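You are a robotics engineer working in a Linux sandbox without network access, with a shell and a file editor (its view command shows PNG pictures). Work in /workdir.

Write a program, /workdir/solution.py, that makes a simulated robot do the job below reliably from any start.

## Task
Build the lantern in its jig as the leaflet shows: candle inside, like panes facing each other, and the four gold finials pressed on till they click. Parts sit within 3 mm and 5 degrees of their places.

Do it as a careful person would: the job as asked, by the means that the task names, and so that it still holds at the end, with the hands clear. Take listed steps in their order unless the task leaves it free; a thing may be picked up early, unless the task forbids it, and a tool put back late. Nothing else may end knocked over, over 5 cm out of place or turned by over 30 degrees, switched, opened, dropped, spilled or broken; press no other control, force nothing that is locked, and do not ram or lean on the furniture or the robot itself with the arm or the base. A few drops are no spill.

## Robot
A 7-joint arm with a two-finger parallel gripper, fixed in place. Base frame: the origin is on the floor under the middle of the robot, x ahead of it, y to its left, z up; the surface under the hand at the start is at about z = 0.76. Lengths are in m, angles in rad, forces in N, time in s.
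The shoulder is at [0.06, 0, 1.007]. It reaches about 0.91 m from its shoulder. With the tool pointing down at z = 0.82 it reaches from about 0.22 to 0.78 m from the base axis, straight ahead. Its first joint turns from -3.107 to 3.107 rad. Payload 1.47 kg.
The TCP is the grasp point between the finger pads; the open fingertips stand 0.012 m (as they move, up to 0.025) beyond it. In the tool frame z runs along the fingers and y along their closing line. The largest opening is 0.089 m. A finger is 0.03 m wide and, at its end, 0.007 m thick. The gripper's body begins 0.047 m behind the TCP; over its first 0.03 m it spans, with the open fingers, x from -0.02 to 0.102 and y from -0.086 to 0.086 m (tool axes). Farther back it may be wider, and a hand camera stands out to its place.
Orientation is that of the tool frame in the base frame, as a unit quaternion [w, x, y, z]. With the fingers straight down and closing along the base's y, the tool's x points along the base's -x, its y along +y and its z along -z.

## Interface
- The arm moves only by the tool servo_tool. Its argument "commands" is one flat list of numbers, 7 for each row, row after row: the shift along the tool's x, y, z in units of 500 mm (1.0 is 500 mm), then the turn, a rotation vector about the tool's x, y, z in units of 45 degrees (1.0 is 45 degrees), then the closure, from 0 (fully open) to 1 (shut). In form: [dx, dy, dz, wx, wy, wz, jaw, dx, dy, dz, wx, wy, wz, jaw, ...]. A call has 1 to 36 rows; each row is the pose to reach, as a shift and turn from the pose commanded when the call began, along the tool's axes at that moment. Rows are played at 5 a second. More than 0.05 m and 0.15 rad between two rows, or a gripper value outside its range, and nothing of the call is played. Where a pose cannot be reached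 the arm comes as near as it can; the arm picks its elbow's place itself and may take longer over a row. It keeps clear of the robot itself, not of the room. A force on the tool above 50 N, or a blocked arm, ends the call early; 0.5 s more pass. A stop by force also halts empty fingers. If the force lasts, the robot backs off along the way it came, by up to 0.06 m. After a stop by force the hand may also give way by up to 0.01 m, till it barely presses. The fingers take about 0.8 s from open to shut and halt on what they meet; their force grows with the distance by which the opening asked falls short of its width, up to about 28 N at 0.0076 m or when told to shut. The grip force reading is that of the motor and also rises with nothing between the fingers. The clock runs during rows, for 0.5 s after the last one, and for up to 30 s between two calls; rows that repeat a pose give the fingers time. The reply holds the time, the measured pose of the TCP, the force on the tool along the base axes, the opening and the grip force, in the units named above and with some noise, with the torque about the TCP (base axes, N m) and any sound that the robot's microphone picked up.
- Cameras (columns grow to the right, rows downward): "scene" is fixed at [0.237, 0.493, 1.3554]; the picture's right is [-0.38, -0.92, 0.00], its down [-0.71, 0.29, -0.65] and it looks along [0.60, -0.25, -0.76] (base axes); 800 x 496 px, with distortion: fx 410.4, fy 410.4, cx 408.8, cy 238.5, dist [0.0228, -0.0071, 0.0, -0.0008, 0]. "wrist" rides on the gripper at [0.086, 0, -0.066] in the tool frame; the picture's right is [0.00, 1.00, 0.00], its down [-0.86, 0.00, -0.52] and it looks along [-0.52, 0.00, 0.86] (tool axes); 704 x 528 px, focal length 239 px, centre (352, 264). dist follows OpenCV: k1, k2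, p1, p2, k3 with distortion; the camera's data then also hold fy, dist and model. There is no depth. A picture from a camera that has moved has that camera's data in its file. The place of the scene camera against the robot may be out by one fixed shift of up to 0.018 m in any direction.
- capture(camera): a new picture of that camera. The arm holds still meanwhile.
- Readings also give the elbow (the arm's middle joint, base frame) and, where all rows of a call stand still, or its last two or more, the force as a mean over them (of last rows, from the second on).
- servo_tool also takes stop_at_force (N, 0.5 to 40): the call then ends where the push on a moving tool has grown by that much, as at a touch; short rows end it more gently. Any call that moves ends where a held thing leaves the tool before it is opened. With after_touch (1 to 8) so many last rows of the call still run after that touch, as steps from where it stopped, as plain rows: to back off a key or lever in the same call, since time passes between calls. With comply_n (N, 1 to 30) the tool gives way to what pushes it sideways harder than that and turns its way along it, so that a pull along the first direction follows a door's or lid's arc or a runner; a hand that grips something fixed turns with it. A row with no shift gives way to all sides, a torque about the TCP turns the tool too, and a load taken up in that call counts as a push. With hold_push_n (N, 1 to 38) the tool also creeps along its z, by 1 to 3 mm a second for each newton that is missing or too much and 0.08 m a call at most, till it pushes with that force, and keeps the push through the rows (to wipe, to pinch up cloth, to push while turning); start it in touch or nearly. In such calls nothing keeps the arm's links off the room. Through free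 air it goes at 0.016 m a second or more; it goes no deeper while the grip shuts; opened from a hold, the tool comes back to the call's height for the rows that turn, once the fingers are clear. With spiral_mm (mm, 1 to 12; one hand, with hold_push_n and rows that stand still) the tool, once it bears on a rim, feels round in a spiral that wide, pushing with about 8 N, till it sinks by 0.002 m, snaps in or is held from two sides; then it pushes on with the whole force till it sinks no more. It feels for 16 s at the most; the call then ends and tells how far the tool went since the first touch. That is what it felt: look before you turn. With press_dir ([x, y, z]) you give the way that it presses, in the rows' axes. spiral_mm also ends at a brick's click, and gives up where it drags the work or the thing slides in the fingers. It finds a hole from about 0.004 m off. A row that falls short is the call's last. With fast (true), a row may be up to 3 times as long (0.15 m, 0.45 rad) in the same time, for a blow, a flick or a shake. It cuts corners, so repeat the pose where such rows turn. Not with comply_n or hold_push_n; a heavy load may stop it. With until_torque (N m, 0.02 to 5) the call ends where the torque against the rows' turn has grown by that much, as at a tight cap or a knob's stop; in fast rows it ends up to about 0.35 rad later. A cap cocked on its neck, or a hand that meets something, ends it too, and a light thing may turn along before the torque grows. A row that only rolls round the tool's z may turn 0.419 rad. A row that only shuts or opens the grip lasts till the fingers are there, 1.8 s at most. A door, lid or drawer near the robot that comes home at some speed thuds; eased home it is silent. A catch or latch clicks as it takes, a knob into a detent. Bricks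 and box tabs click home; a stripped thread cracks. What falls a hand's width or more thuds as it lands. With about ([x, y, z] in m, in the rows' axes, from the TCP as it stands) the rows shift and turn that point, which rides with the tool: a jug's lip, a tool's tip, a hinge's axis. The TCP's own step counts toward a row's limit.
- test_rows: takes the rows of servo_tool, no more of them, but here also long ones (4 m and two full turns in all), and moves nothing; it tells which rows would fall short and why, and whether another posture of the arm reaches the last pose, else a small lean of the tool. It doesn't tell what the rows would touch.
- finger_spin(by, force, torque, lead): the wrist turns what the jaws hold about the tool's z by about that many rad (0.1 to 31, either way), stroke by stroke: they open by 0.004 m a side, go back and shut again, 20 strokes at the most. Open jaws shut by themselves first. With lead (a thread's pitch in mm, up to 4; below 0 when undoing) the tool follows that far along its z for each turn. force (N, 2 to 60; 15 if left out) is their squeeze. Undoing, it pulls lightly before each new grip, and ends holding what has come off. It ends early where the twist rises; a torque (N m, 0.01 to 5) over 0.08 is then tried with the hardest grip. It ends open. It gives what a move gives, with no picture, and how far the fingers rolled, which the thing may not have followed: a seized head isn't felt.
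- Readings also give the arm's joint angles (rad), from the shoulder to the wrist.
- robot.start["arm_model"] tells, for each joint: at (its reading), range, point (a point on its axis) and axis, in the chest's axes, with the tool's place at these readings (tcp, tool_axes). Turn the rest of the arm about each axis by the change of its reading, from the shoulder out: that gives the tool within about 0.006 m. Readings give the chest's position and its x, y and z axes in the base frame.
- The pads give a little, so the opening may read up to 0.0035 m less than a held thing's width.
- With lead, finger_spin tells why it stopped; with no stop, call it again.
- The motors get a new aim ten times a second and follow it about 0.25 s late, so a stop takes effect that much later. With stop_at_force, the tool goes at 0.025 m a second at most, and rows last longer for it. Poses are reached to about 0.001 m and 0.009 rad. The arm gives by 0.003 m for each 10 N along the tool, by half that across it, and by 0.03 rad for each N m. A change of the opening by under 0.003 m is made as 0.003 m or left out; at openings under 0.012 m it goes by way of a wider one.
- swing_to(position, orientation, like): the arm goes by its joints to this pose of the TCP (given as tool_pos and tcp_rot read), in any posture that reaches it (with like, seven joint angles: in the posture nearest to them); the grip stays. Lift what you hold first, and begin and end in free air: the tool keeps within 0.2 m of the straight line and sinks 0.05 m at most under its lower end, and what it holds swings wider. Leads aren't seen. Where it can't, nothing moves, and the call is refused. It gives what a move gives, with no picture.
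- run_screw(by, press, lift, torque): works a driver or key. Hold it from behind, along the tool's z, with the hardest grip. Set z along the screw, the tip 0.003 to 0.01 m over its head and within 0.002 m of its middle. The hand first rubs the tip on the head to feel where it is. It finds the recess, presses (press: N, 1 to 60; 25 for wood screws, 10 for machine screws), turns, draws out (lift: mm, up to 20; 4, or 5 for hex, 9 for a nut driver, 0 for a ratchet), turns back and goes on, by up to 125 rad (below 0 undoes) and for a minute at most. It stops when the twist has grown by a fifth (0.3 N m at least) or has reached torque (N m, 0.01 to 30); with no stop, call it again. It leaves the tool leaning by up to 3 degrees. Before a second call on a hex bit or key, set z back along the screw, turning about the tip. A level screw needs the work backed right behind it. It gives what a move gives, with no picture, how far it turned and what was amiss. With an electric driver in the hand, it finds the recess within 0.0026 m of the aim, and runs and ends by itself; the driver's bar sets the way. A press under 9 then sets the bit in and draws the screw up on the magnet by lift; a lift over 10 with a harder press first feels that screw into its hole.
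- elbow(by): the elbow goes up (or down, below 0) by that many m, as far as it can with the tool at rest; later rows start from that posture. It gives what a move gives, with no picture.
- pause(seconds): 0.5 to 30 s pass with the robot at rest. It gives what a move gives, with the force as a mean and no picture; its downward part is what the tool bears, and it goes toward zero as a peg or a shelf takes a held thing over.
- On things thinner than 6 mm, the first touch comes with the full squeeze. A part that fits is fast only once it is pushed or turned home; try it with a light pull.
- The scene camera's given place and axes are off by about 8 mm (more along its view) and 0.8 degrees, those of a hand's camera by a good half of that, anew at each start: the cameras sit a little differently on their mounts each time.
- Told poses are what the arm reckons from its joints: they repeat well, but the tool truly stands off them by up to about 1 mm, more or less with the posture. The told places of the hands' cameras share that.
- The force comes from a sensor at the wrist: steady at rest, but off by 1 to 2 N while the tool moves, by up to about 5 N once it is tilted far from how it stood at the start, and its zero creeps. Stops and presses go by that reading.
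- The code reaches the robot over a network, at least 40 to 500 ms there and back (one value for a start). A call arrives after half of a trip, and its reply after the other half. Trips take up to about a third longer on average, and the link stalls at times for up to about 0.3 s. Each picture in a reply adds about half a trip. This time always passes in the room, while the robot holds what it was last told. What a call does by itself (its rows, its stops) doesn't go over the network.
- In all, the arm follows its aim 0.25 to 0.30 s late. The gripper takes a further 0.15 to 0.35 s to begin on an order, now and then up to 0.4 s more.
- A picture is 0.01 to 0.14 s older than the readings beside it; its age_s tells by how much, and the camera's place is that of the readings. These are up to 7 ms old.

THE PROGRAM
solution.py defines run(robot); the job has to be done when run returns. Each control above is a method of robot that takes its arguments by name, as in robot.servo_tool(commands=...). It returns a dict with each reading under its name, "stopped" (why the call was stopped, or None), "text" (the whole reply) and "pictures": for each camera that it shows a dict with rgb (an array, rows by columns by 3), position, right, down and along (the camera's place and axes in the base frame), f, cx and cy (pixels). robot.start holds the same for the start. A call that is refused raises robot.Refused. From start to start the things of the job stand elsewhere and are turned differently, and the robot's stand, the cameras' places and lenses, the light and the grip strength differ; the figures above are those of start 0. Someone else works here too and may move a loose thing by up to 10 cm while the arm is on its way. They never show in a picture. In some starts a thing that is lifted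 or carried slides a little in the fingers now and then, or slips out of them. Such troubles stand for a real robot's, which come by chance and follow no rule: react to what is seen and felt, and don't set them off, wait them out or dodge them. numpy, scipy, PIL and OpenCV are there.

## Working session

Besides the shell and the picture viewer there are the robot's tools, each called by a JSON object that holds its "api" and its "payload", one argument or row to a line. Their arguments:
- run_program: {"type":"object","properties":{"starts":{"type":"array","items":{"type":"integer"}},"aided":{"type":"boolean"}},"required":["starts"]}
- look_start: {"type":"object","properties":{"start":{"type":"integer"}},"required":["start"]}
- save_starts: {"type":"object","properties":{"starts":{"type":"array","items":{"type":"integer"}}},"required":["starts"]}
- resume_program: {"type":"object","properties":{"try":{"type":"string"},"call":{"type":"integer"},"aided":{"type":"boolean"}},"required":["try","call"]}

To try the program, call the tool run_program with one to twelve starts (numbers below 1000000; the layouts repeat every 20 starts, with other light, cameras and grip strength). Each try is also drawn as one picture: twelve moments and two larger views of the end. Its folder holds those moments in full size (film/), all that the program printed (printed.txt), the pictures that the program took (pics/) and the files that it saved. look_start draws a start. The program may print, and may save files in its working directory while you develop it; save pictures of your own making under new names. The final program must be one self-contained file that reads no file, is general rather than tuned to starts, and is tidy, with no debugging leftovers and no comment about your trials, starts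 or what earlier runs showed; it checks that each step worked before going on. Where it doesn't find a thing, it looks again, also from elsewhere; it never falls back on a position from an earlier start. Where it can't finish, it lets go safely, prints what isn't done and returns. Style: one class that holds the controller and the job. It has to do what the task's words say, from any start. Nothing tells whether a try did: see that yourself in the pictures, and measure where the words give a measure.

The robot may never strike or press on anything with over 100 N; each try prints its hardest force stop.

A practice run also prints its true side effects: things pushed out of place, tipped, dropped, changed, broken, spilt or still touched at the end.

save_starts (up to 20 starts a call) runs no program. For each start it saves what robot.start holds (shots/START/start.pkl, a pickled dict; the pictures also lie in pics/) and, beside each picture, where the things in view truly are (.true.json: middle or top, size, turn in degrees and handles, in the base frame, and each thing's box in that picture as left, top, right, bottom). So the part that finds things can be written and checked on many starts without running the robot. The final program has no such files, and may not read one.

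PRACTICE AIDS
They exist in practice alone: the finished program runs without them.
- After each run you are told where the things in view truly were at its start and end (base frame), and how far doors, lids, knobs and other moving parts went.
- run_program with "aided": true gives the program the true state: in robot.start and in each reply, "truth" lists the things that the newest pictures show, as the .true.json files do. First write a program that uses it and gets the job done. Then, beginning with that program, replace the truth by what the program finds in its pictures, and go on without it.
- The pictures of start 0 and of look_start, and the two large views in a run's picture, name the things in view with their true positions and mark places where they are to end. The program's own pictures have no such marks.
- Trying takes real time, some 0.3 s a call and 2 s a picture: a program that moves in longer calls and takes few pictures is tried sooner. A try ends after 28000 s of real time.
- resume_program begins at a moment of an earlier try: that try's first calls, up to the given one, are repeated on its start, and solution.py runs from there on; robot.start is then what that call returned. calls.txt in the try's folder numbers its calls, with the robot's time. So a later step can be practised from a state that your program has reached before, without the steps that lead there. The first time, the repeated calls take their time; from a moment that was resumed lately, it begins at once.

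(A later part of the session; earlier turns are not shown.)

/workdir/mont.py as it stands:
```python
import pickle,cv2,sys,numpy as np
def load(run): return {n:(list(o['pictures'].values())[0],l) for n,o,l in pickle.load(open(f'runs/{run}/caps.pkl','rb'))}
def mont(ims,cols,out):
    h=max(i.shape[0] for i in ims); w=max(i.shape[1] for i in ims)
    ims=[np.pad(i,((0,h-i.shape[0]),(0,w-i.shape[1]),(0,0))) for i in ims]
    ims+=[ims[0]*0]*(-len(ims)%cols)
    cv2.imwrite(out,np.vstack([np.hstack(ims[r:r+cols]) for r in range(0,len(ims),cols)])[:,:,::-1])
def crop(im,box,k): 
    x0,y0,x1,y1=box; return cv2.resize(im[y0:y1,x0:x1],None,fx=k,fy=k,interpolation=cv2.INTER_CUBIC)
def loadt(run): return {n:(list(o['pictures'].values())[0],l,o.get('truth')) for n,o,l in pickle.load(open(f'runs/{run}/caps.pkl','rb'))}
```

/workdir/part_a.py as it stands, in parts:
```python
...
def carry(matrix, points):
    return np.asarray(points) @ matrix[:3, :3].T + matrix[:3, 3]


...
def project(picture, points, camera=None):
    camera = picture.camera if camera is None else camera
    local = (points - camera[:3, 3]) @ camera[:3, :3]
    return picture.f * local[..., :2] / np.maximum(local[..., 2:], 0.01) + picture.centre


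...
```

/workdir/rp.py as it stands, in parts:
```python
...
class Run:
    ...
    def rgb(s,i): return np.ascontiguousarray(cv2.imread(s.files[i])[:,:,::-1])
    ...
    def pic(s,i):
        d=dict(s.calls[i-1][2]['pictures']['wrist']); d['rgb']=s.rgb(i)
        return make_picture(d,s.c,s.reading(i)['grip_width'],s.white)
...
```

```bash
cd /workdir && echo 42; grep -n "" runs/013_start42/log.txt | sed -n '/==== pink pane/,$p' | tail -n +1 | grep -v "fit " | cut -c1-170 | sed -n 1,75p
```

```text
42
83:[146 t296 p146] plan ==== pink pane lean 0 pick -90 place 90
84:[150 t303 p150] measure ERR [-0.  -0.  -0.5] true yaw -90.0 tilt 0 joints [-0.101, 0.154, -0.442, 1.951, 0.195, 0.916, -0.641]
85:[155 t316 p154] pick w 0.0028
87:[160 t327 p160] watch_load slide 0 [ 0.1 -0.2 89.3] [0.1 0.  0.1] ERR [-0.5  1.  -0.6] true yaw 90.0 tilt 0
88:[161 t330 p160] descend h 135.0 F [-0.5, 0.7, 0.1] T [-0.11, -0.05, 0.0]
90:[163 t331 p163] watch_load slide 0 [ 0.1  0.2 89.3] [-0.1 -0.   0.1] ERR [ 0.4  1.  -0.5] true yaw 90.0 tilt 0
93:[165 t333 p165] watch_load slide 0 [ 0.1  0.2 89.3] [-0.1 -0.   0.1] ERR [ 0.1  1.  -0.5] true yaw 90.0 tilt 1
95:[170 t356 p165] descend h 0.1 F [-0.7, 0.9, 0.7] T [-0.1, -0.03, 0.0]
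97:[173 t360 p173] shows True ERR [-0.6  0.9 -0.5] true yaw 90.0 tilt 0
98:[173 t360 p173] plan ==== blue pane lean 0 pick -90 place -0
99:[177 t367 p177] measure ERR [ 0.  -0.1 -0.5] true yaw -90.0 tilt 0 joints [-0.157, -0.03, -0.422, 2.15, 0.103, 0.88, -0.641]
100:[182 t380 p181] pick w 0.0028
102:[186 t386 p186] watch_load slide 0 [ 0.7  0.2 89.9] [-0.1  0.   0.1] ERR [ 0.4  0.2 -0.7] true yaw 0.0 tilt 1
103:[187 t389 p186] descend h 135.0 F [-0.4, 0.7, 0.0] T [-0.12, -0.04, 0.0]
105:[189 t390 p189] watch_load slide 0 [ 0.6  0.4 89.9] [-0.3 -0.   0.1] ERR [ 0.5  0.1 -0.7] true yaw 0.0 tilt 1
107:[194 t412 p189] descend h 0.4 F [-0.8, 0.7, 0.7] T [-0.12, -0.09, 0.0]
109:[197 t416 p197] shows True ERR [ 1.2 -0.4 -0.5] true yaw 0.0 tilt 0
110:[197 t416 p197] plan ==== blue pane lean 0 pick 90 place -0
111:[201 t423 p201] measure ERR [ 0.1 -0.  -0.5] true yaw -90.0 tilt 0 joints [-0.311, 0.408, -0.476, 1.627, 0.347, 1.044, -0.902]
112:[206 t436 p205] pick w 0.0028
114:[210 t442 p210] watch_load slide 0 [-0.2 -0.1 89.7] [0.1 0.  0. ] ERR [ 0.1  0.8 -1.4] true yaw -180.0 tilt 0
115:[211 t445 p210] descend h 135.0 F [-0.4, 0.7, -0.1] T [-0.12, -0.04, 0.0]
117:[213 t446 p213] watch_load slide 0 [-0.2  0.2 89.7] [-0.1 -0.   0. ] ERR [-0.5  0.6 -0.7] true yaw -180.0 tilt 0
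120:[215 t448 p215] watch_load slide 0 [-0.2  0.2 89.7] [-0.2 -0.   0. ] ERR [-0.3  0.8 -0.9] true yaw 180.0 tilt 0
122:[220 t470 p215] descend h 0.9 F [-2.2, 0.1, 0.5] T [-0.09, 0.15, 0.02]
124:[223 t474 p223] shows True ERR [ 1.3 -0.2 -1.5] true yaw -180.0 tilt 1
125:[223 t474 p223] plan ==== pink pane lean 0 pick -90 place 90
126:[227 t482 p227] measure ERR [ 0.1  0.1 -0.5] true yaw -90.0 tilt 0 joints [-0.403, 0.236, -0.407, 1.838, 0.262, 0.977, -0.93]
127:[232 t495 p231] pick w 0.0028
129:[237 t504 p237] watch_load slide 0 [-0.4 -0.1 89.4] [ 0.  -0.  -0.1] ERR [-0.3  0.9 -0.5] true yaw 90.0 tilt 0
130:[238 t507 p237] descend h 135.0 F [-0.9, 0.9, -0.2] T [-0.13, -0.12, 0.01]
132:[240 t508 p240] watch_load slide 0 [-0.4  0.1 89.4] [-0.1  0.  -0. ] ERR [-0.   0.1 -0.9] true yaw 90.0 tilt 0
134:[244 t527 p240] descend h 24.6 F [2.1, 0.9, -0.5] T [-0.22, -0.33, 0.28] STUCK
136:[247 t530 p247] shows True ERR [-4.3  1.9 -0.5] true yaw 96.0 tilt 0
137:[247 t530 p247] plan ==== top frame lean 0 pick 90 place 90
138:[250 t536 p250] measure ERR [ 0.2  0.3 -0.5] true yaw -90.0 tilt 0 joints [0.34, 0.049, -0.136, 2.149, 0.012, 0.946, -1.374]
139:[255 t547 p254] pick w 0.0137
141:[259 t551 p259] watch_load slide 0 [ 0.1  0.3 38.1] [ 0.  -0.   0.1] ERR [ 0.  -0.1 -0.9] true yaw -90.0 tilt 0
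142:[260 t554 p259] descend h 30.0 F [-1.3, 0.5, -0.5] T [-0.08, -0.18, 0.0]
144:[262 t556 p262] watch_load slide 0 [ 0.1  0.2 38.1] [-0.2 -0.  -0. ] ERR [ 0.4  0.  -0.4] true yaw -90.0 tilt 0
146:[264 t561 p262] descend h 18.9 F [-1.2, 0.9, 0.7] T [-0.13, -0.19, 0.0] STUCK
148:[265 t561 p265] watch_load slide 0 [ 0.1  0.1 38.1] [-0.1 -0.  -0. ] ERR [-0.2  0.6 -0.7] true yaw -91.0 tilt 0
150:[267 t563 p267] watch_load slide 0 [ 0.1  0.1 38.1] [-0.1 -0.  -0. ] ERR [-0.1  0.5 -0.6] true yaw -91.0 tilt 0
153:[269 t564 p269] watch_load slide 0 [ 0.1  0.1 38.1] [-0. -0. -0.] ERR [-0.2  0.7 -0.2] true yaw -91.0 tilt 0
155:[271 t570 p269] descend h 18.4 F [-1.2, 0.9, 0.6] T [-0.18, -0.14, 0.01] STUCK
157:[272 t570 p272] watch_load slide 0 [ 0.1 -0.  38.1] [ 0.1 -0.  -0. ] ERR [-0.5  0.5 -1. ] true yaw -91.0 tilt 0
159:[274 t572 p274] watch_load slide 0 [ 0.1 -0.  38.1] [ 0.1 -0.  -0. ] ERR [-0.2  0.4 -0.1] true yaw -91.0 tilt 0
162:[276 t574 p276] watch_load slide 0 [ 0.1 -0.  38.1] [ 0.1 -0.  -0. ] ERR [-0.4  0.5 -1. ] true yaw -90.0 tilt 1
164:[278 t580 p276] descend h 18.4 F [-1.2, 0.7, 0.8] T [-0.06, -0.18, 0.0] STUCK
166:[279 t580 p279] watch_load slide 0 [ 0.1  0.  38.1] [ 0.1 -0.  -0. ] ERR [ 0.1  0.7 -0.2] true yaw -90.0 tilt 0
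168:[281 t581 p281] watch_load slide 0 [ 0.1  0.  38.1] [ 0.1 -0.  -0. ] ERR [ 0.   0.5 -0.3] true yaw -90.0 tilt 0
171:[283 t583 p283] watch_load slide 0 [ 0.1  0.  38.1] [ 0.1 -0.  -0. ] ERR [ 0.3  0.9 -0.9] true yaw -90.0 tilt 0
174:[285 t585 p285] watch_load slide 0 [ 0.1  0.1 38.1] [ 0.1 -0.  -0. ] ERR [ 0.2  0.7 -0.4] true yaw -90.0 tilt 1
176:[287 t591 p285] descend h 18.3 F [-1.2, 0.5, 1.2] T [-0.03, -0.2, 0.0] STUCK
178:[288 t591 p288] watch_load slide 0 [ 0.1  0.1 38.1] [ 0.1 -0.  -0. ] ERR [ 0.1  0.8 -0.2] true yaw -90.0 tilt 0
180:[290 t592 p290] watch_load slide 0 [ 0.1  0.1 38.1] [ 0. -0. -0.] ERR [-0.4  0.6 -0.6] true yaw -90.0 tilt 0
183:[292 t594 p292] watch_load slide 0 [ 0.1  0.1 38.1] [-0.1 -0.  -0.1] ERR [-0.3  0.5 -0. ] true yaw -91.0 tilt 1
185:[294 t600 p292] descend h 18.2 F [-0.9, 0.6, 1.1] T [-0.04, -0.15, 0.01] STUCK
187:[295 t600 p295] watch_load slide 0 [ 0.1  0.1 38.1] [-0. -0. -0.] ERR [ 0.4  0.8 -0.2] true yaw -90.0 tilt 0
189:[297 t602 p297] watch_load slide 0 [ 0.1  0.1 38.1] [-0. -0. -0.] ERR [ 0.3  0.6 -0.9] true yaw -91.0 tilt 0
192:[299 t603 p299] watch_load slide 0 [ 0.1  0.1 38.1] [ 0. -0. -0.] ERR [ 0.2  0.7 -0.1] true yaw -90.0 tilt 0
195:[301 t605 p301] watch_load slide 0 [ 0.1  0.1 38.1] [ 0. -0. -0.] ERR [ 0.2  0.6 -0.6] true yaw -91.0 tilt 0
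197:[303 t611 p301] descend h 18.2 F [-1.1, 0.3, 0.7] T [-0.03, -0.15, 0.0] STUCK
199:[304 t611 p304] watch_load slide 0 [ 0.1  0.1 38.1] [-0. -0. -0.] ERR [-0.1  0.8 -0.5] true yaw -90.0 tilt 0
201:[306 t613 p306] watch_load slide 0 [ 0.1  0.1 38.1] [-0. -0. -0.] ERR [-0.5  0.7 -0.2] true yaw -90.0 tilt 1
204:[308 t614 p308] watch_load slide 0 [ 0.1  0.1 38.1] [-0.1 -0.  -0. ] ERR [ 0.2  0.7 -0.6] true yaw -90.0 tilt 1
207:[310 t616 p310] watch_load slide 0 [ 0.1  0.1 38.1] [-0.1 -0.  -0. ] ERR [-0.1  0.9 -0.9] true yaw -90.0 tilt 0
209:[312 t622 p310] descend h 18.4 F [-0.8, 0.7, 1.0] T [-0.11, -0.11, 0.01] STUCK
211:[313 t622 p313] watch_load slide 0 [ 0.1  0.2 38.1] [-0.2 -0.  -0. ] ERR [ 0.4  0.6 -0.2] true yaw -91.0 tilt 0
213:[315 t624 p315] watch_load slide 0 [ 0.1  0.2 38.1] [-0.2 -0.  -0. ] ERR [-0.   0.6 -0.6] true yaw -91.0 tilt 1
216:[317 t625 p317] watch_load slide 0 [ 0.1  0.2 38.1] [-0.2 -0.  -0. ] ERR [ 0.2  0.8 -0.5] true yaw -90.0 tilt 1
218:[319 t631 p317] descend h 18.5 F [-1.4, 0.6, 1.1] T [-0.08, -0.21, -0.01] STUCK
220:[320 t631 p320] watch_load slide 0 [ 0.1  0.2 38.1] [-0.1 -0.  -0. ] ERR [-0.3  0.8 -0.2] true yaw -90.0 tilt 0
222:[322 t633 p322] watch_load slide 0 [ 0.1  0.2 38.1] [-0.2 -0.  -0. ] ERR [ 0.1  0.9 -0.5] true yaw -90.0 tilt 0
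225:[324 t635 p324] watch_load slide 0 [ 0.1  0.2 38.1] [-0.1 -0.  -0. ] ERR [ 0.6  0.6 -0.3] true yaw -90.0 tilt 0
```

```bash
cd /workdir && echo 48; sed -n '/==== top frame/,$p' runs/013_start48/log.txt | cut -c1-190 | head -20;  echo 50; tac runs/013_start50/log.txt | sed -n '1,/==== finial/p' | tac | cut -c1-190 | head -50; grep -n -B12 -A22 "recover" runs/013_start50/log.txt | head -50 | cut -c1-190; echo 51; head -18 runs/013_start51/log.txt | cut -c1-190
```

```text
48
[247 t492 p247] plan ==== top frame lean 0 pick 90 place 90
[251 t499 p251] measure ERR [ 0.3  0.5 -1.5] true yaw -90.0 tilt 0 joints [0.499, 0.436, 0.037, 1.627, -0.017, 1.082, -1.03]
[256 t509 p255] pick w 0.0135
   !!! 259 None stopped in row 2: the held thing left the tool; the commanded pose is now the measured one [0.5207, 0.1189, 1.0224] [0.3, -0.2, 1.0]
[261 t516 p255] recover 
[273 t531 p273] survey 
     finial [ -49.6 -264.   -14. ] [0. 0. 0.] ERR [ 0.8 -0.1 -1. ] true yaw -90.0 tilt 0
     finial [ -49.6 -202.4  -14. ] [0. 0. 0.] ERR [ 0.9 -0.4 -1. ] true yaw -90.0 tilt 0
     finial [ -49.7 -326.2  -14. ] [0. 0. 0.] ERR [ 0.7 -0.2 -1. ] true yaw -90.0 tilt 0
[285 t557 p285] survey 
     finial [ -49.6 -202.2  -14. ] [0. 0. 0.] ERR [ 0.8 -0.3 -1. ] true yaw -90.0 tilt 0
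     finial [ -49.8 -264.3  -14. ] [0. 0. 0.] ERR [ 0.7 -0.3 -1. ] true yaw -90.0 tilt 0
     finial [ -49.6 -325.5  -14. ] [0. 0. 0.] ERR [ 0.9  0.4 -1. ] true yaw -90.0 tilt 0
[297 t583 p297] survey 
     finial [ -49.7 -264.   -14. ] [0. 0. 0.] ERR [ 0.7 -0.  -1. ] true yaw -90.0 tilt 0
     finial [ -49.6 -202.3  -14. ] [0. 0. 0.] ERR [ 0.8 -0.3 -1. ] true yaw -90.0 tilt 0
     finial [ -49.7 -326.   -14. ] [0. 0. 0.] ERR [ 0.8 -0.  -1. ] true yaw -90.0 tilt 0
     finial [ -49.5 -140.2  -14. ] [0. 0. 0.] ERR [ 0.9 -0.3 -1. ] true yaw -90.0 tilt 0
[298 t594 p297] let_go 
50
[400 t840 p400] plan ==== finial lean 0 pick -0 place -0
[403 t847 p403] measure ERR [-4.7 -0.3 -8.4] true yaw -90.0 tilt 0 joints [0.623, 0.075, -0.674, 2.19, 0.063, 0.895, -0.087]
[408 t858 p407] pick w 0.0179
      fit finial d [0. 0. 0.] [ 0. -0.  0.] n 0 s 0.00
[412 t863 p412] watch_load slide 0 [ 0.5 -0.  29.3] [0. 0. 0.] ERR [ -4.2   0.6 -11.7] true yaw -90.0 tilt 0
[413 t868 p412] descend h 22.0 F [0.3, 0.3, -0.2] T [-0.02, 0.05, 0.0]
      fit finial d [0. 0. 0.] [-0. -0. -0.] n 0 s 0.00
[415 t870 p415] watch_load slide 0 [ 0.5 -0.  29.3] [0. 0. 0.] ERR [ -4.7   0.3 -12.4] true yaw -90.0 tilt 0
      fit top frame d [ 0.4 -0.1  0. ] [ 0.   0.  -0.2] n 52 s 0.91
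[417 t878 p415] descend h -1.1 F [0.3, 0.0, 0.1] T [0.02, 0.05, 0.01]
      fit finial d [0. 0. 0.] [ 0.  0. -0.] n 0 s 0.00
[420 t882 p420] shows False ERR [-20.2  -5.7   0.6] true yaw -94.0 tilt 90
      fit finial d [0. 0. 0.] [ 0.  0. -0.] n 0 s 0.00
[423 t885 p423] shows False ERR [-20.2  -5.7   0.6] true yaw -94.0 tilt 90
      fit finial d [0. 0. 0.] [ 0.  0. -0.] n 0 s 0.00
[426 t889 p426] shows False ERR [-20.2  -5.7   0.6] true yaw -94.0 tilt 90
[427 t891 p426] recover 
[439 t909 p439] survey 
[451 t931 p451] survey 
[463 t950 p463] survey 
[464 t953 p463] let_go 
72-[128 t265 p128] measure ERR [-0.2 -0.1 -0.4] true yaw -90.0 tilt 0 joints [0.653, 0.691, 0.264, 1.234, -0.686, 0.965, 1.161]
73-[133 t276 p132] pick w 0.016
74-      fit post d [-0. -0.  0.] [-0.  0.  0.] n 13 s 0.50
75-[137 t284 p137] watch_load slide 4 [-39.4   0.   79.4] [ -0. -30.  -0.] ERR [ 0.1 -0.3 -3.4] true yaw -90.0 tilt 1
76-[139 t294 p137] descend h 25.0 F [0.6, 0.3, -0.2] T [-0.03, 0.09, -0.02]
77-      fit post d [ 0.  -0.1  0. ] [-0.  0. -0.] n 12 s 0.46
78-[141 t295 p141] watch_load slide 4 [-39.4   0.1  79.4] [ -0. -30.  -0.] ERR [-0.9  0.4 -2.8] true yaw -90.0 tilt 1
79-      fit foot d [-0.   0.3  0. ] [ 0.   0.  -0.1] n 37 s 1.00
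80-[143 t303 p141] descend h -1.7 F [0.5, 0.3, 0.2] T [-0.02, 0.1, -0.02]
81-      fit post d [ 0.1 -0.1  0. ] [ 0.   0.  -0.5] n 34 s 0.63
82-[146 t308 p146] shows True ERR [-0.2  0.1 -0.4] true yaw -91.0 tilt 0
83-[146 t308 p146] plan ==== pink pane lean 0 pick 89 place 90
84:[151 t316 p150] recover 
85-[163 t335 p163] survey 
86-     pink pane [  77.7 -174.3  -22. ] [ 0.  0. 90.] ERR [-2.5  0.5 -0.9] true yaw -90.0 tilt 0
87-     pink pane [  17.3 -288.2  -22. ] [ 0.   0.  90.2] ERR [-2.9  6.6 -0.9] true yaw -90.0 tilt 0
88-     blue pane [  80.1 -294.4  -22. ] [ 0.   0.  89.9] ERR [-0.1  0.3 -0.9] true yaw -90.0 tilt 0
89-     blue pane [  20.4 -174.5  -22. ] [ 0.   0.  89.9] ERR [ 0.2  0.3 -0.9] true yaw -90.0 tilt 0
90-     top frame [ 45.1 175.5 -14. ] [ 0.  0. 90.] ERR [ 0.   0.3 -0.9] true yaw -90.0 tilt 0
91-     finial [ -50.  -201.5  -14. ] [0. 0. 0.] ERR [-0.2  0.3 -0.4] true yaw -90.0 tilt 0
92-     finial [ -50.  -263.2  -14. ] [0. 0. 0.] ERR [-0.2  0.5 -0.4] true yaw -90.0 tilt 0
93-     finial [ -50.  -325.4  -14. ] [0. 0. 0.] ERR [-0.2  0.4 -0.4] true yaw -90.0 tilt 0
94-[163 t335 p163] plan ==== pink pane lean 0 pick -90 place 90
95-[170 t349 p170] measure ERR [ 0.1 -0.2 -0.9] true yaw -90.0 tilt 0 joints [0.403, 0.201, -0.798, 1.95, 0.264, 0.901, -0.524]
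96-[175 t363 p174] pick w 0.0028
97-      fit pink pane d [ 0.  -0.1  0. ] [ 0.  -0.  -0.2] n 16 s 1.00
98-[180 t372 p180] watch_load slide 0 [ 0.1  0.1 90.5] [ 0.  -0.   0.2] ERR [ 0.3  0.6 -0.6] true yaw 90.0 tilt 0
99-[181 t376 p180] descend h 135.0 F [0.5, -0.2, 0.0] T [0.04, 0.09, 0.0]
100-      fit pink pane d [-0.   0.1  0. ] [0.1 0.  0. ] n 16 s 1.00
101-[183 t377 p183] watch_load slide 0 [ 0.1 -0.  90.5] [0.1 0.  0.2] ERR [-0.4  0.5 -0.7] true yaw 90.0 tilt 0
102-      fit foot d [-0.1 -0.1  0. ] [ 0.   0.  -0.2] n 49 s 1.00
103-[188 t400 p183] descend h 0.2 F [0.1, 0.2, 0.7] T [-0.05, 0.05, 0.0]
104-      fit pink pane d [-0.  -0.3  0. ] [ 0.   0.  -0.4] n 6 s 1.00
105-[191 t404 p191] shows True ERR [-0.2 -0.4 -0.9] true yaw 90.0 tilt 0
106-[191 t404 p191] plan ==== blue pane lean 0 pick -90 place -0
--
220-[412 t863 p412] watch_load slide 0 [ 0.5 -0.  29.3] [0. 0. 0.] ERR [ -4.2   0.6 -11.7] true yaw -90.0 tilt 0
221-[413 t868 p412] descend h 22.0 F [0.3, 0.3, -0.2] T [-0.02, 0.05, 0.0]
222-      fit finial d [0. 0. 0.] [-0. -0. -0.] n 0 s 0.00
223-[415 t870 p415] watch_load slide 0 [ 0.5 -0.  29.3] [0. 0. 0.] ERR [ -4.7   0.3 -12.4] true yaw -90.0 tilt 0
224-      fit top frame d [ 0.4 -0.1  0. ] [ 0.   0.  -0.2] n 52 s 0.91
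225-[417 t878 p415] descend h -1.1 F [0.3, 0.0, 0.1] T [0.02, 0.05, 0.01]
226-      fit finial d [0. 0. 0.] [ 0.  0. -0.] n 0 s 0.00
227-[420 t882 p420] shows False ERR [-20.2  -5.7   0.6] true yaw -94.0 tilt 90
228-      fit finial d [0. 0. 0.] [ 0.  0. -0.] n 0 s 0.00
229-[423 t885 p423] shows False ERR [-20.2  -5.7   0.6] true yaw -94.0 tilt 90
230-      fit finial d [0. 0. 0.] [ 0.  0. -0.] n 0 s 0.00
231-[426 t889 p426] shows False ERR [-20.2  -5.7   0.6] true yaw -94.0 tilt 90
232:[427 t891 p426] recover 
233-[439 t909 p439] survey 
51
   cam [ 0.5 -5.1  3.7] [-0.1 -0.1 -0.3] foot [470.3 -30.6 821.2] [ 0.   0.  -0.1] from [466. -32. 822.] [0. 0. 0.] 1.0
[33 t50 p33] survey 
     candle [-74.9 175.  -22. ] [ 0.  0. -0.] ERR [ 0.6 -0.5 -0.8] true yaw -90.0 tilt 0
     post [ 40.1 294.6  -8. ] [ 0.   0.  -0.9] ERR [ 0.7 -1.1 -0.3] true yaw -90.0 tilt 0
     post [-35.2 294.8  -8. ] [0.  0.  1.4] ERR [ 0.5 -0.7 -0.3] true yaw -90.0 tilt 0
     post [ 40.1 365.   -8. ] [ 0.   0.  -0.9] ERR [ 0.8 -0.6 -0.3] true yaw -90.0 tilt 0
     post [-35.2 365.   -8. ] [0.  0.  0.5] ERR [ 0.6 -0.5 -0.3] true yaw -90.0 tilt 0
     top frame [ 45.1 174.6 -14. ] [ 0.  0. 90.] ERR [ 0.6 -1.  -0.8] true yaw -90.0 tilt 0
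     finial [ -49.8 -202.5  -14. ] [ 0.  0. -0.] ERR [ 0.2 -1.  -0.3] true yaw -90.0 tilt 0
     finial [ -49.8 -140.   -14. ] [ 0.  0. -0.] ERR [ 0.2 -0.6 -0.3] true yaw -90.0 tilt 0
     finial [ -49.8 -264.3  -14. ] [ 0.  0. -0.] ERR [ 0.1 -0.9 -0.3] true yaw -90.0 tilt 0
     finial [ -49.9 -326.   -14. ] [ 0.  0. -0.] ERR [-0.1 -0.6 -0.3] true yaw -90.0 tilt 0
[33 t50 p33] plan ==== candle lean 0 pick -0 place -0
[36 t60 p36] measure ERR [ 0.8 -0.5 -0.8] true yaw -90.0 tilt 0 joints [0.087, -0.278, 0.314, 2.519, 0.11, 0.894, 0.318]
[41 t71 p40] pick w 0.0382
      fit candle d [ 0.  -0.2  0. ] [ 0. -0.  0.] n 48 s 0.49
[45 t77 p45] watch_load slide 0 [-0.   0.2 36.4] [ 0.  0. -0.] ERR [ 0.6  0.3 -0.7] true yaw -90.0 tilt 0
[47 t86 p45] descend h 18.0 F [-0.1, -0.1, -0.5] T [0.01, -0.02, -0.01]
```

```bash
cd /workdir && python - <<'E'
from rp import *
ims=[]
r=Run('013_start51'); print(r.white, r.caps[:14]); ims+=[r.rgb(r.caps[10]),r.rgb(r.caps[11])]
r=Run('013_start50'); print(r.white); ims+=[r.rgb(403),r.rgb(412)]
for i in (163,374,377,396,399,403,407,412):
    if i in r.caps:
        print(i,[(t['centre'],t['tilt'],t['yaw']) for t in r.calls[i-1][2]['truth'] if 'finial' in t['name']])
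print([c for c in r.caps if c>340])
r=Run('013_start42'); print(r.white); ims+=[r.rgb(240),r.rgb(247)]
for i in (223,237,240,247):
    print(i,[(t['name'][:6],t['centre'],t['tilt'],t['yaw']) for t in r.calls[i-1][2]['truth'] if ('post' in t['name'] or 'pane' in t['name'])])
for i in range(240,247):
    n,kw,o=r.calls[i]; print(i+1,n,{k:o.get(k) for k in ('t','tool_pos','wrist_force','torque','grip_width','stopped')})
im=np.vstack([np.hstack(ims[0:2]),np.hstack(ims[2:4]),np.hstack(ims[4:6])])
cv2.imwrite('v/f13.png',im[:,:,::-1])
E
```

```text
[254.49 254.23 251.7 ] [4, 7, 9, 11, 13, 15, 18, 20, 24, 27, 30, 33, 36, 40]
[252.43 246.57 227.12]
163 [([0.52, -0.02, 0.818], 0, -90.0), ([0.52, -0.082, 0.818], 0, -90.0), ([0.52, -0.144, 0.818], 0, -90.0), ([0.52, -0.206, 0.818], 0, -90.0)]
403 [([0.52, -0.02, 0.818], 0, -90.0), ([0.619, 0.168, 0.941], 0, -89.0), ([0.618, 0.072, 0.941], 0, -90.0), ([0.523, 0.168, 0.941], 0, -90.0)]
407 [([0.52, -0.021, 0.819], 0, -90.0), ([0.619, 0.168, 0.941], 0, -89.0), ([0.618, 0.072, 0.941], 0, -90.0), ([0.523, 0.168, 0.941], 0, -90.0)]
412 [([0.526, 0.072, 1.043], 0, -90.0), ([0.619, 0.168, 0.941], 0, -89.0), ([0.618, 0.072, 0.941], 0, -90.0), ([0.523, 0.168, 0.941], 0, -90.0)]
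[341, 346, 359, 363, 368, 371, 373, 378, 391, 394, 397, 400, 403, 407, 412, 415, 420, 423, 426, 430, 433, 436, 439, 442, 445, 448, 451, 454, 457, 460, 463]
[230.72 224.18 209.62]
223 [('groove', [0.523, -0.128, 0.875], 5, -90.0), ('groove', [0.522, -0.032, 0.875], 4, -180.0), ('groove', [0.417, -0.128, 0.875], 5, -90.0), ('groove', [0.422, -0.032, 0.874], 0, 0.0), ('pink l', [0.522, -0.08, 0.87], 4, 91.0), ('blue l', [0.469, -0.127, 0.871], 1, -180.0), ('blue l', [0.47, -0.031, 0.87], 0, 0.0), ('pink l', [0.49, -0.375, 0.848], 0, -90.0)]
237 [('groove', [0.523, -0.128, 0.875], 5, -90.0), ('groove', [0.522, -0.032, 0.875], 3, -180.0), ('groove', [0.417, -0.128, 0.875], 5, -90.0), ('groove', [0.422, -0.032, 0.874], 0, 0.0), ('pink l', [0.522, -0.08, 0.87], 4, 91.0), ('blue l', [0.47, -0.127, 0.871], 2, -179.0), ('blue l', [0.47, -0.031, 0.87], 0, 0.0), ('pink l', [0.424, -0.081, 1.035], 0, 90.0)]
240 [('groove', [0.523, -0.128, 0.875], 5, -90.0), ('groove', [0.522, -0.032, 0.875], 3, -180.0), ('groove', [0.417, -0.128, 0.875], 5, -90.0), ('groove', [0.422, -0.032, 0.874], 0, 0.0), ('pink l', [0.522, -0.08, 0.87], 4, 91.0), ('blue l', [0.47, -0.127, 0.871], 2, -179.0), ('blue l', [0.47, -0.031, 0.87], 0, 0.0), ('pink l', [0.423, -0.08, 1.005], 0, 90.0)]
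247 [('groove', [0.522, -0.128, 0.875], 5, -91.0), ('groove', [0.522, -0.032, 0.875], 4, 180.0), ('groove', [0.415, -0.128, 0.876], 6, -90.0), ('groove', [0.422, -0.032, 0.874], 0, 0.0), ('pink l', [0.522, -0.08, 0.87], 4, 91.0), ('blue l', [0.468, -0.128, 0.871], 1, -179.0), ('blue l', [0.471, -0.032, 0.87], 0, 0.0), ('pink l', [0.427, -0.081, 0.87], 0, 96.0)]
241 servo_tool {'t': 510.0, 'tool_pos': [0.4232, -0.0793, 1.0452], 'wrist_force': [-0.5, 1.2, -0.5], 'torque': [-0.19, -0.07, 0.01], 'grip_width': 0.0028, 'stopped': None}
242 servo_tool {'t': 518.0, 'tool_pos': [0.4227, -0.0798, 1.0092], 'wrist_force': [-0.7, 0.5, -0.1], 'torque': [-0.08, -0.09, 0.0], 'grip_width': 0.0028, 'stopped': None}
243 servo_tool {'t': 521.0, 'tool_pos': [0.423, -0.0795, 0.9989], 'wrist_force': [-0.8, 0.8, 0.0], 'torque': [-0.12, -0.14, 0.0], 'grip_width': 0.0028, 'stopped': None}
244 servo_tool {'t': 526.6, 'tool_pos': [0.4235, -0.0789, 0.9355], 'wrist_force': [2.1, 0.9, -0.5], 'torque': [-0.22, -0.33, 0.28], 'grip_width': 0.0031, 'stopped': "stopped in row 24: the force on the tool changed by as much as was asked; the commanded pose now lies on the row's line, as far along as the tool got"}
245 servo_tool {'t': 528.8, 'tool_pos': [0.4225, -0.0799, 0.9364], 'wrist_force': [-0.9, 0.8, 0.4], 'torque': [-0.13, -0.12, 0.0], 'grip_width': 0.0179, 'stopped': None}
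246 servo_tool {'t': 530.4, 'tool_pos': [0.4228, -0.0793, 1.0014], 'wrist_force': [-0.8, 0.7, 0.4], 'torque': [-0.1, -0.1, 0.0], 'grip_width': 0.0179, 'stopped': None}
247 capture {'t': None, 'tool_pos': None, 'wrist_force': None, 'torque': None, 'grip_width': None, 'stopped': None}
```

View /workdir/v/f13.png

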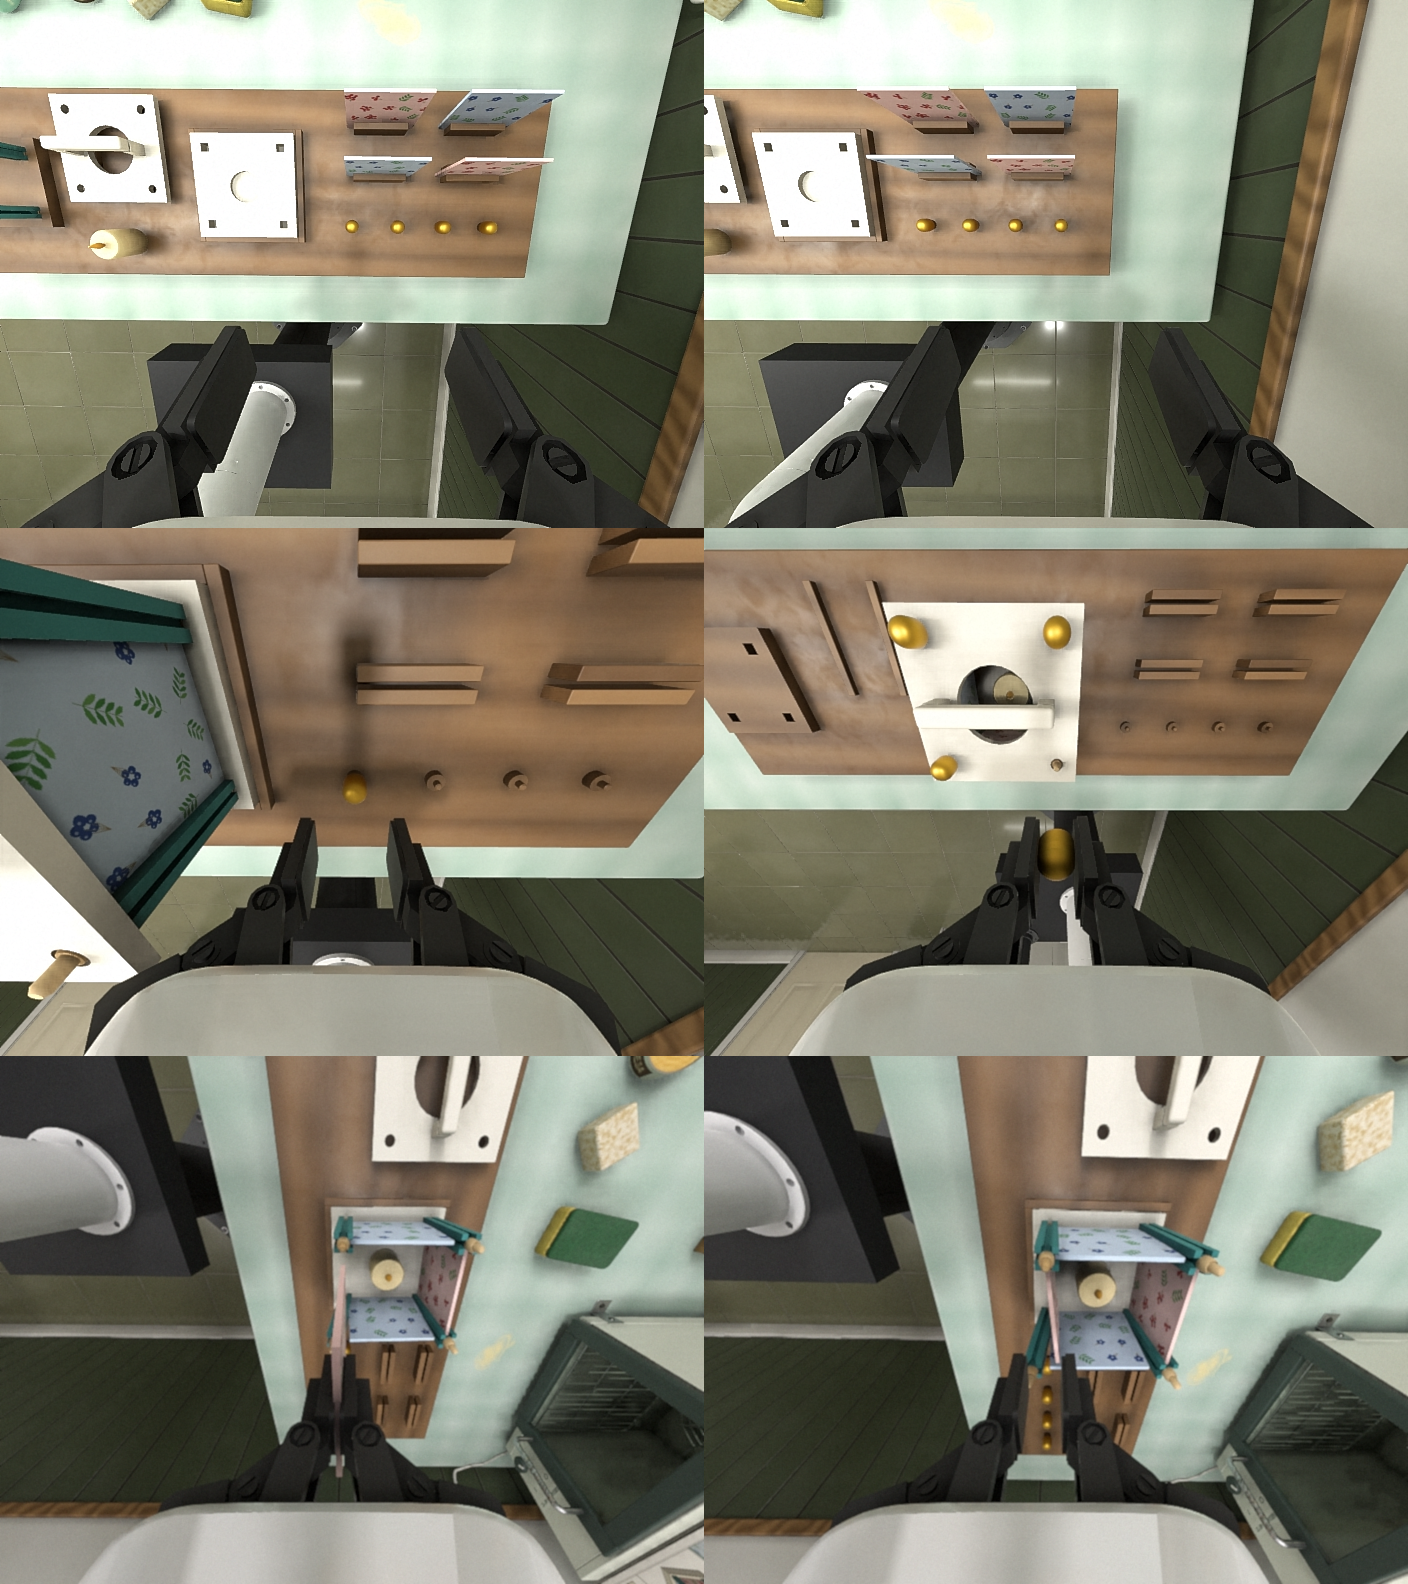

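```bash
cd /workdir && python - <<'E'
from rp import *
r=Run('013_start42')
for i in r.caps:
    if 140<=i<=250:
        print(i,[(t['name'][:4],tuple(int(round(v)) for v in (np.array(t['centre'])-[.47,-.08,.87])*1e3),t['tilt'],int(t['yaw'])) for t in r.calls[i-1][2]['truth'] if ('post' in t['name'] or 'pane' in t['name']) and abs(t['centre'][1]+.08)<.07])
for i in list(range(165,173))+list(range(189,197))+list(range(215,223)):
    n,kw,o=r.calls[i]; print(i+1,n,[o.get(k) for k in ('t','tool_pos','wrist_force','torque','grip_width')],str(o.get('stopped'))[:20])
ims=[]
for i in (197,213,223,237):
    p=r.pic(i); c=project(p,carry(r.foot,(0,0,.07))); x0=int(c[0]-110); y0=int(max(c[1]-110,0))
    ims.append(crop(r.rgb(i),(x0,y0,x0+220,y0+220),3))
cv2.imwrite('v/p42.png',np.vstack([np.hstack(ims[:2]),np.hstack(ims[2:])])[:,:,::-1])
E
```

```text
141 [('groo', (48, -47, 4), 0, -90), ('groo', (48, 48, 4), 0, -180), ('groo', (-48, -47, 30), 0, -90), ('groo', (-48, 48, 4), 0, 0)]
146 [('groo', (48, -47, 4), 0, -90), ('groo', (48, 48, 4), 0, -180), ('groo', (-48, -47, 4), 0, -90), ('groo', (-48, 48, 4), 0, 0)]
150 [('groo', (48, -47, 4), 0, -90), ('groo', (48, 48, 4), 0, -180), ('groo', (-48, -47, 4), 0, -90), ('groo', (-48, 48, 4), 0, 0)]
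154 [('groo', (48, -47, 4), 0, -90), ('groo', (48, 48, 4), 0, -180), ('groo', (-48, -47, 4), 0, -90), ('groo', (-48, 48, 4), 0, 0)]
160 [('groo', (48, -47, 4), 0, -90), ('groo', (48, 48, 4), 0, -180), ('groo', (-48, -47, 4), 0, -90), ('groo', (-48, 48, 4), 0, 0), ('pink', (50, 0, 163), 0, 90)]
163 [('groo', (48, -47, 4), 0, -90), ('groo', (48, 48, 4), 0, -180), ('groo', (-48, -47, 4), 0, -90), ('groo', (-48, 48, 4), 0, 0), ('pink', (49, 0, 135), 0, 90)]
165 [('groo', (48, -47, 4), 0, -90), ('groo', (48, 48, 4), 0, -180), ('groo', (-48, -47, 4), 0, -90), ('groo', (-48, 48, 4), 0, 0), ('pink', (48, 0, 135), 1, 90)]
173 [('groo', (48, -48, 4), 0, -91), ('groo', (48, 48, 4), 0, -179), ('groo', (-48, -47, 4), 0, -90), ('groo', (-48, 48, 4), 0, 0), ('pink', (49, 0, 0), 0, 90)]
177 [('groo', (48, -48, 4), 0, -91), ('groo', (48, 48, 4), 0, -179), ('groo', (-48, -47, 4), 0, -90), ('groo', (-48, 48, 4), 0, 0), ('pink', (49, 0, 0), 0, 90)]
181 [('groo', (48, -48, 4), 0, -91), ('groo', (48, 48, 4), 0, -179), ('groo', (-48, -47, 4), 0, -90), ('groo', (-48, 48, 4), 0, 0), ('pink', (49, 0, 0), 0, 90)]
186 [('groo', (48, -48, 4), 0, -91), ('groo', (48, 48, 4), 0, -179), ('groo', (-48, -47, 4), 0, -90), ('groo', (-48, 48, 4), 0, 0), ('pink', (49, 0, 0), 0, 90), ('blue', (-1, 49, 163), 1, 0)]
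189 [('groo', (48, -48, 4), 0, -91), ('groo', (48, 48, 4), 0, -179), ('groo', (-48, -47, 4), 0, -90), ('groo', (-48, 48, 4), 0, 0), ('pink', (49, 0, 0), 0, 90), ('blue', (-1, 49, 135), 1, 0)]
197 [('groo', (48, -48, 4), 0, -91), ('groo', (48, 48, 4), 0, 179), ('groo', (-48, -47, 4), 0, -90), ('groo', (-48, 48, 4), 0, 0), ('pink', (49, 0, 0), 0, 90), ('blue', (-1, 49, 0), 0, 0)]
201 [('groo', (48, -48, 4), 0, -91), ('groo', (48, 48, 4), 0, 179), ('groo', (-48, -47, 4), 0, -90), ('groo', (-48, 48, 4), 0, 0), ('pink', (49, 0, 0), 0, 90), ('blue', (-1, 49, 0), 0, 0)]
205 [('groo', (48, -48, 4), 0, -91), ('groo', (48, 48, 4), 0, 179), ('groo', (-48, -47, 4), 0, -90), ('groo', (-48, 48, 4), 0, 0), ('pink', (49, 0, 0), 0, 90), ('blue', (-1, 49, 0), 0, 0)]
210 [('groo', (48, -48, 4), 0, -91), ('groo', (48, 48, 4), 0, 179), ('groo', (-48, -47, 4), 0, -90), ('groo', (-48, 48, 4), 0, 0), ('pink', (49, 0, 0), 0, 90), ('blue', (0, -49, 164), 0, -180), ('blue', (-1, 49, 0), 0, 0)]
213 [('groo', (48, -48, 4), 0, -91), ('groo', (48, 48, 4), 0, 179), ('groo', (-48, -47, 4), 0, -90), ('groo', (-48, 48, 4), 0, 0), ('pink', (49, 0, 0), 0, 90), ('blue', (1, -49, 136), 0, -180), ('blue', (-1, 49, 0), 0, 0)]
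215 [('groo', (48, -48, 4), 0, -91), ('groo', (48, 48, 4), 0, 179), ('groo', (-48, -47, 4), 0, -90), ('groo', (-48, 48, 4), 0, 0), ('pink', (49, 0, 0), 0, 90), ('blue', (0, -48, 135), 0, 180), ('blue', (-1, 49, 0), 0, 0)]
223 [('groo', (53, -48, 5), 5, -90), ('groo', (52, 48, 5), 4, -180), ('groo', (-53, -48, 5), 5, -90), ('groo', (-48, 48, 4), 0, 0), ('pink', (52, 0, 0), 4, 91), ('blue', (-1, -47, 1), 1, -180), ('blue', (0, 49, 0), 0, 0)]
227 [('groo', (53, -48, 5), 5, -90), ('groo', (52, 48, 5), 4, -180), ('groo', (-53, -48, 5), 5, -90), ('groo', (-48, 48, 4), 0, 0), ('pink', (52, 0, 0), 4, 91), ('blue', (-1, -47, 1), 1, -180), ('blue', (0, 49, 0), 0, 0)]
231 [('groo', (53, -48, 5), 5, -90), ('groo', (52, 48, 5), 4, -180), ('groo', (-53, -48, 5), 5, -90), ('groo', (-48, 48, 4), 0, 0), ('pink', (52, 0, 0), 4, 91), ('blue', (-1, -47, 1), 2, -179), ('blue', (0, 49, 0), 0, 0)]
237 [('groo', (53, -48, 5), 5, -90), ('groo', (52, 48, 5), 3, -180), ('groo', (-53, -48, 5), 5, -90), ('groo', (-48, 48, 4), 0, 0), ('pink', (52, 0, 0), 4, 91), ('blue', (0, -47, 1), 2, -179), ('blue', (0, 49, 0), 0, 0), ('pink', (-46, -1, 165), 0, 90)]
240 [('groo', (53, -48, 5), 5, -90), ('groo', (52, 48, 5), 3, -180), ('groo', (-53, -48, 5), 5, -90), ('groo', (-48, 48, 4), 0, 0), ('pink', (52, 0, 0), 4, 91), ('blue', (0, -47, 1), 2, -179), ('blue', (0, 49, 0), 0, 0), ('pink', (-47, 0, 135), 0, 90)]
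247 [('groo', (52, -48, 5), 5, -91), ('groo', (52, 48, 5), 4, 180), ('groo', (-55, -48, 6), 6, -90), ('groo', (-48, 48, 4), 0, 0), ('pink', (52, 0, 0), 4, 91), ('blue', (-2, -48, 1), 1, -179), ('blue', (1, 48, 0), 0, 0), ('pink', (-43, -1, 0), 0, 96)]
250 [('groo', (52, -48, 5), 5, -91), ('groo', (52, 48, 5), 4, 180), ('groo', (-55, -48, 6), 6, -90), ('groo', (-48, 48, 4), 0, 0), ('pink', (52, 0, 0), 4, 91), ('blue', (-2, -48, 1), 1, -179), ('blue', (1, 48, 0), 0, 0), ('pink', (-43, -1, 0), 0, 96)]
166 servo_tool [334.5, [0.5182, -0.0791, 1.0458], [-0.4, 0.4, -0.1], [-0.07, -0.04, 0.0], 0.0028] None
167 servo_tool [342.5, [0.5189, -0.0792, 1.0096], [-0.3, 0.5, 0.4], [-0.08, -0.03, 0.0], 0.0028] None
168 servo_tool [345.5, [0.5182, -0.0794, 0.9986], [-0.6, 0.9, -0.1], [-0.13, -0.08, 0.01], 0.0028] None
169 servo_tool [351.5, [0.5189, -0.0794, 0.9223], [-0.8, 0.4, 0.0], [-0.06, -0.09, 0.0], 0.0028] None
170 servo_tool [355.7, [0.519, -0.0796, 0.9109], [-0.7, 0.9, 0.7], [-0.1, -0.03, 0.0], 0.0028] stopped in row 17: t
171 servo_tool [357.9, [0.519, -0.0796, 0.9109], [-0.1, 0.8, -0.1], [-0.12, -0.01, 0.0], 0.0179] None
172 servo_tool [359.5, [0.5185, -0.08, 0.9757], [-0.2, 0.8, 0.0], [-0.13, -0.01, 0.0], 0.0179] None
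173 capture [None, None, None, None, None] None
190 servo_tool [391.6, [0.4696, -0.0319, 1.0464], [-0.6, 1.0, -0.4], [-0.16, -0.07, 0.0], 0.0028] None
191 servo_tool [399.6, [0.4698, -0.0314, 1.0097], [-0.5, 0.9, -0.4], [-0.15, -0.05, 0.0], 0.0028] None
192 servo_tool [402.6, [0.4697, -0.0317, 0.9994], [-0.5, 0.8, -0.3], [-0.14, -0.06, 0.0], 0.0028] None
193 servo_tool [408.6, [0.4694, -0.0317, 0.9232], [-0.2, 1.0, 0.1], [-0.15, -0.01, 0.01], 0.0028] None
194 servo_tool [412.5, [0.4698, -0.0318, 0.9118], [-0.8, 0.7, 0.7], [-0.12, -0.09, 0.0], 0.0028] stopped in row 16: t
195 servo_tool [414.7, [0.4699, -0.0318, 0.9118], [-0.7, 1.0, 0.1], [-0.15, -0.1, 0.0], 0.0179] None
196 servo_tool [416.3, [0.4688, -0.0315, 0.9764], [-0.6, 0.6, 0.0], [-0.1, -0.07, 0.0], 0.0179] None
197 capture [None, None, None, None, None] None
216 servo_tool [449.5, [0.4714, -0.1272, 1.0459], [-0.6, 0.6, -0.2], [-0.09, -0.08, 0.0], 0.0028] None
217 servo_tool [457.5, [0.4714, -0.1273, 1.0111], [-0.4, 0.8, 0.1], [-0.13, -0.05, 0.0], 0.0028] None
218 servo_tool [460.5, [0.4711, -0.1271, 1.0001], [-0.5, 0.7, -0.1], [-0.12, -0.05, 0.0], 0.0028] None
219 servo_tool [466.5, [0.4699, -0.1271, 0.9235], [-1.7, 0.1, -0.3], [-0.17, 0.01, 0.02], 0.0028] None
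220 servo_tool [470.4, [0.4695, -0.127, 0.9121], [-2.2, 0.1, 0.5], [-0.09, 0.15, 0.02], 0.0028] stopped in row 16: t
221 servo_tool [472.6, [0.4708, -0.1263, 0.9121], [-0.7, 0.8, 0.2], [-0.13, -0.1, -0.01], 0.0179] None
222 servo_tool [474.2, [0.4707, -0.1272, 0.9773], [-0.6, 0.9, 0.0], [-0.14, -0.07, 0.0], 0.0179] None
223 capture [None, None, None, None, None] None
```

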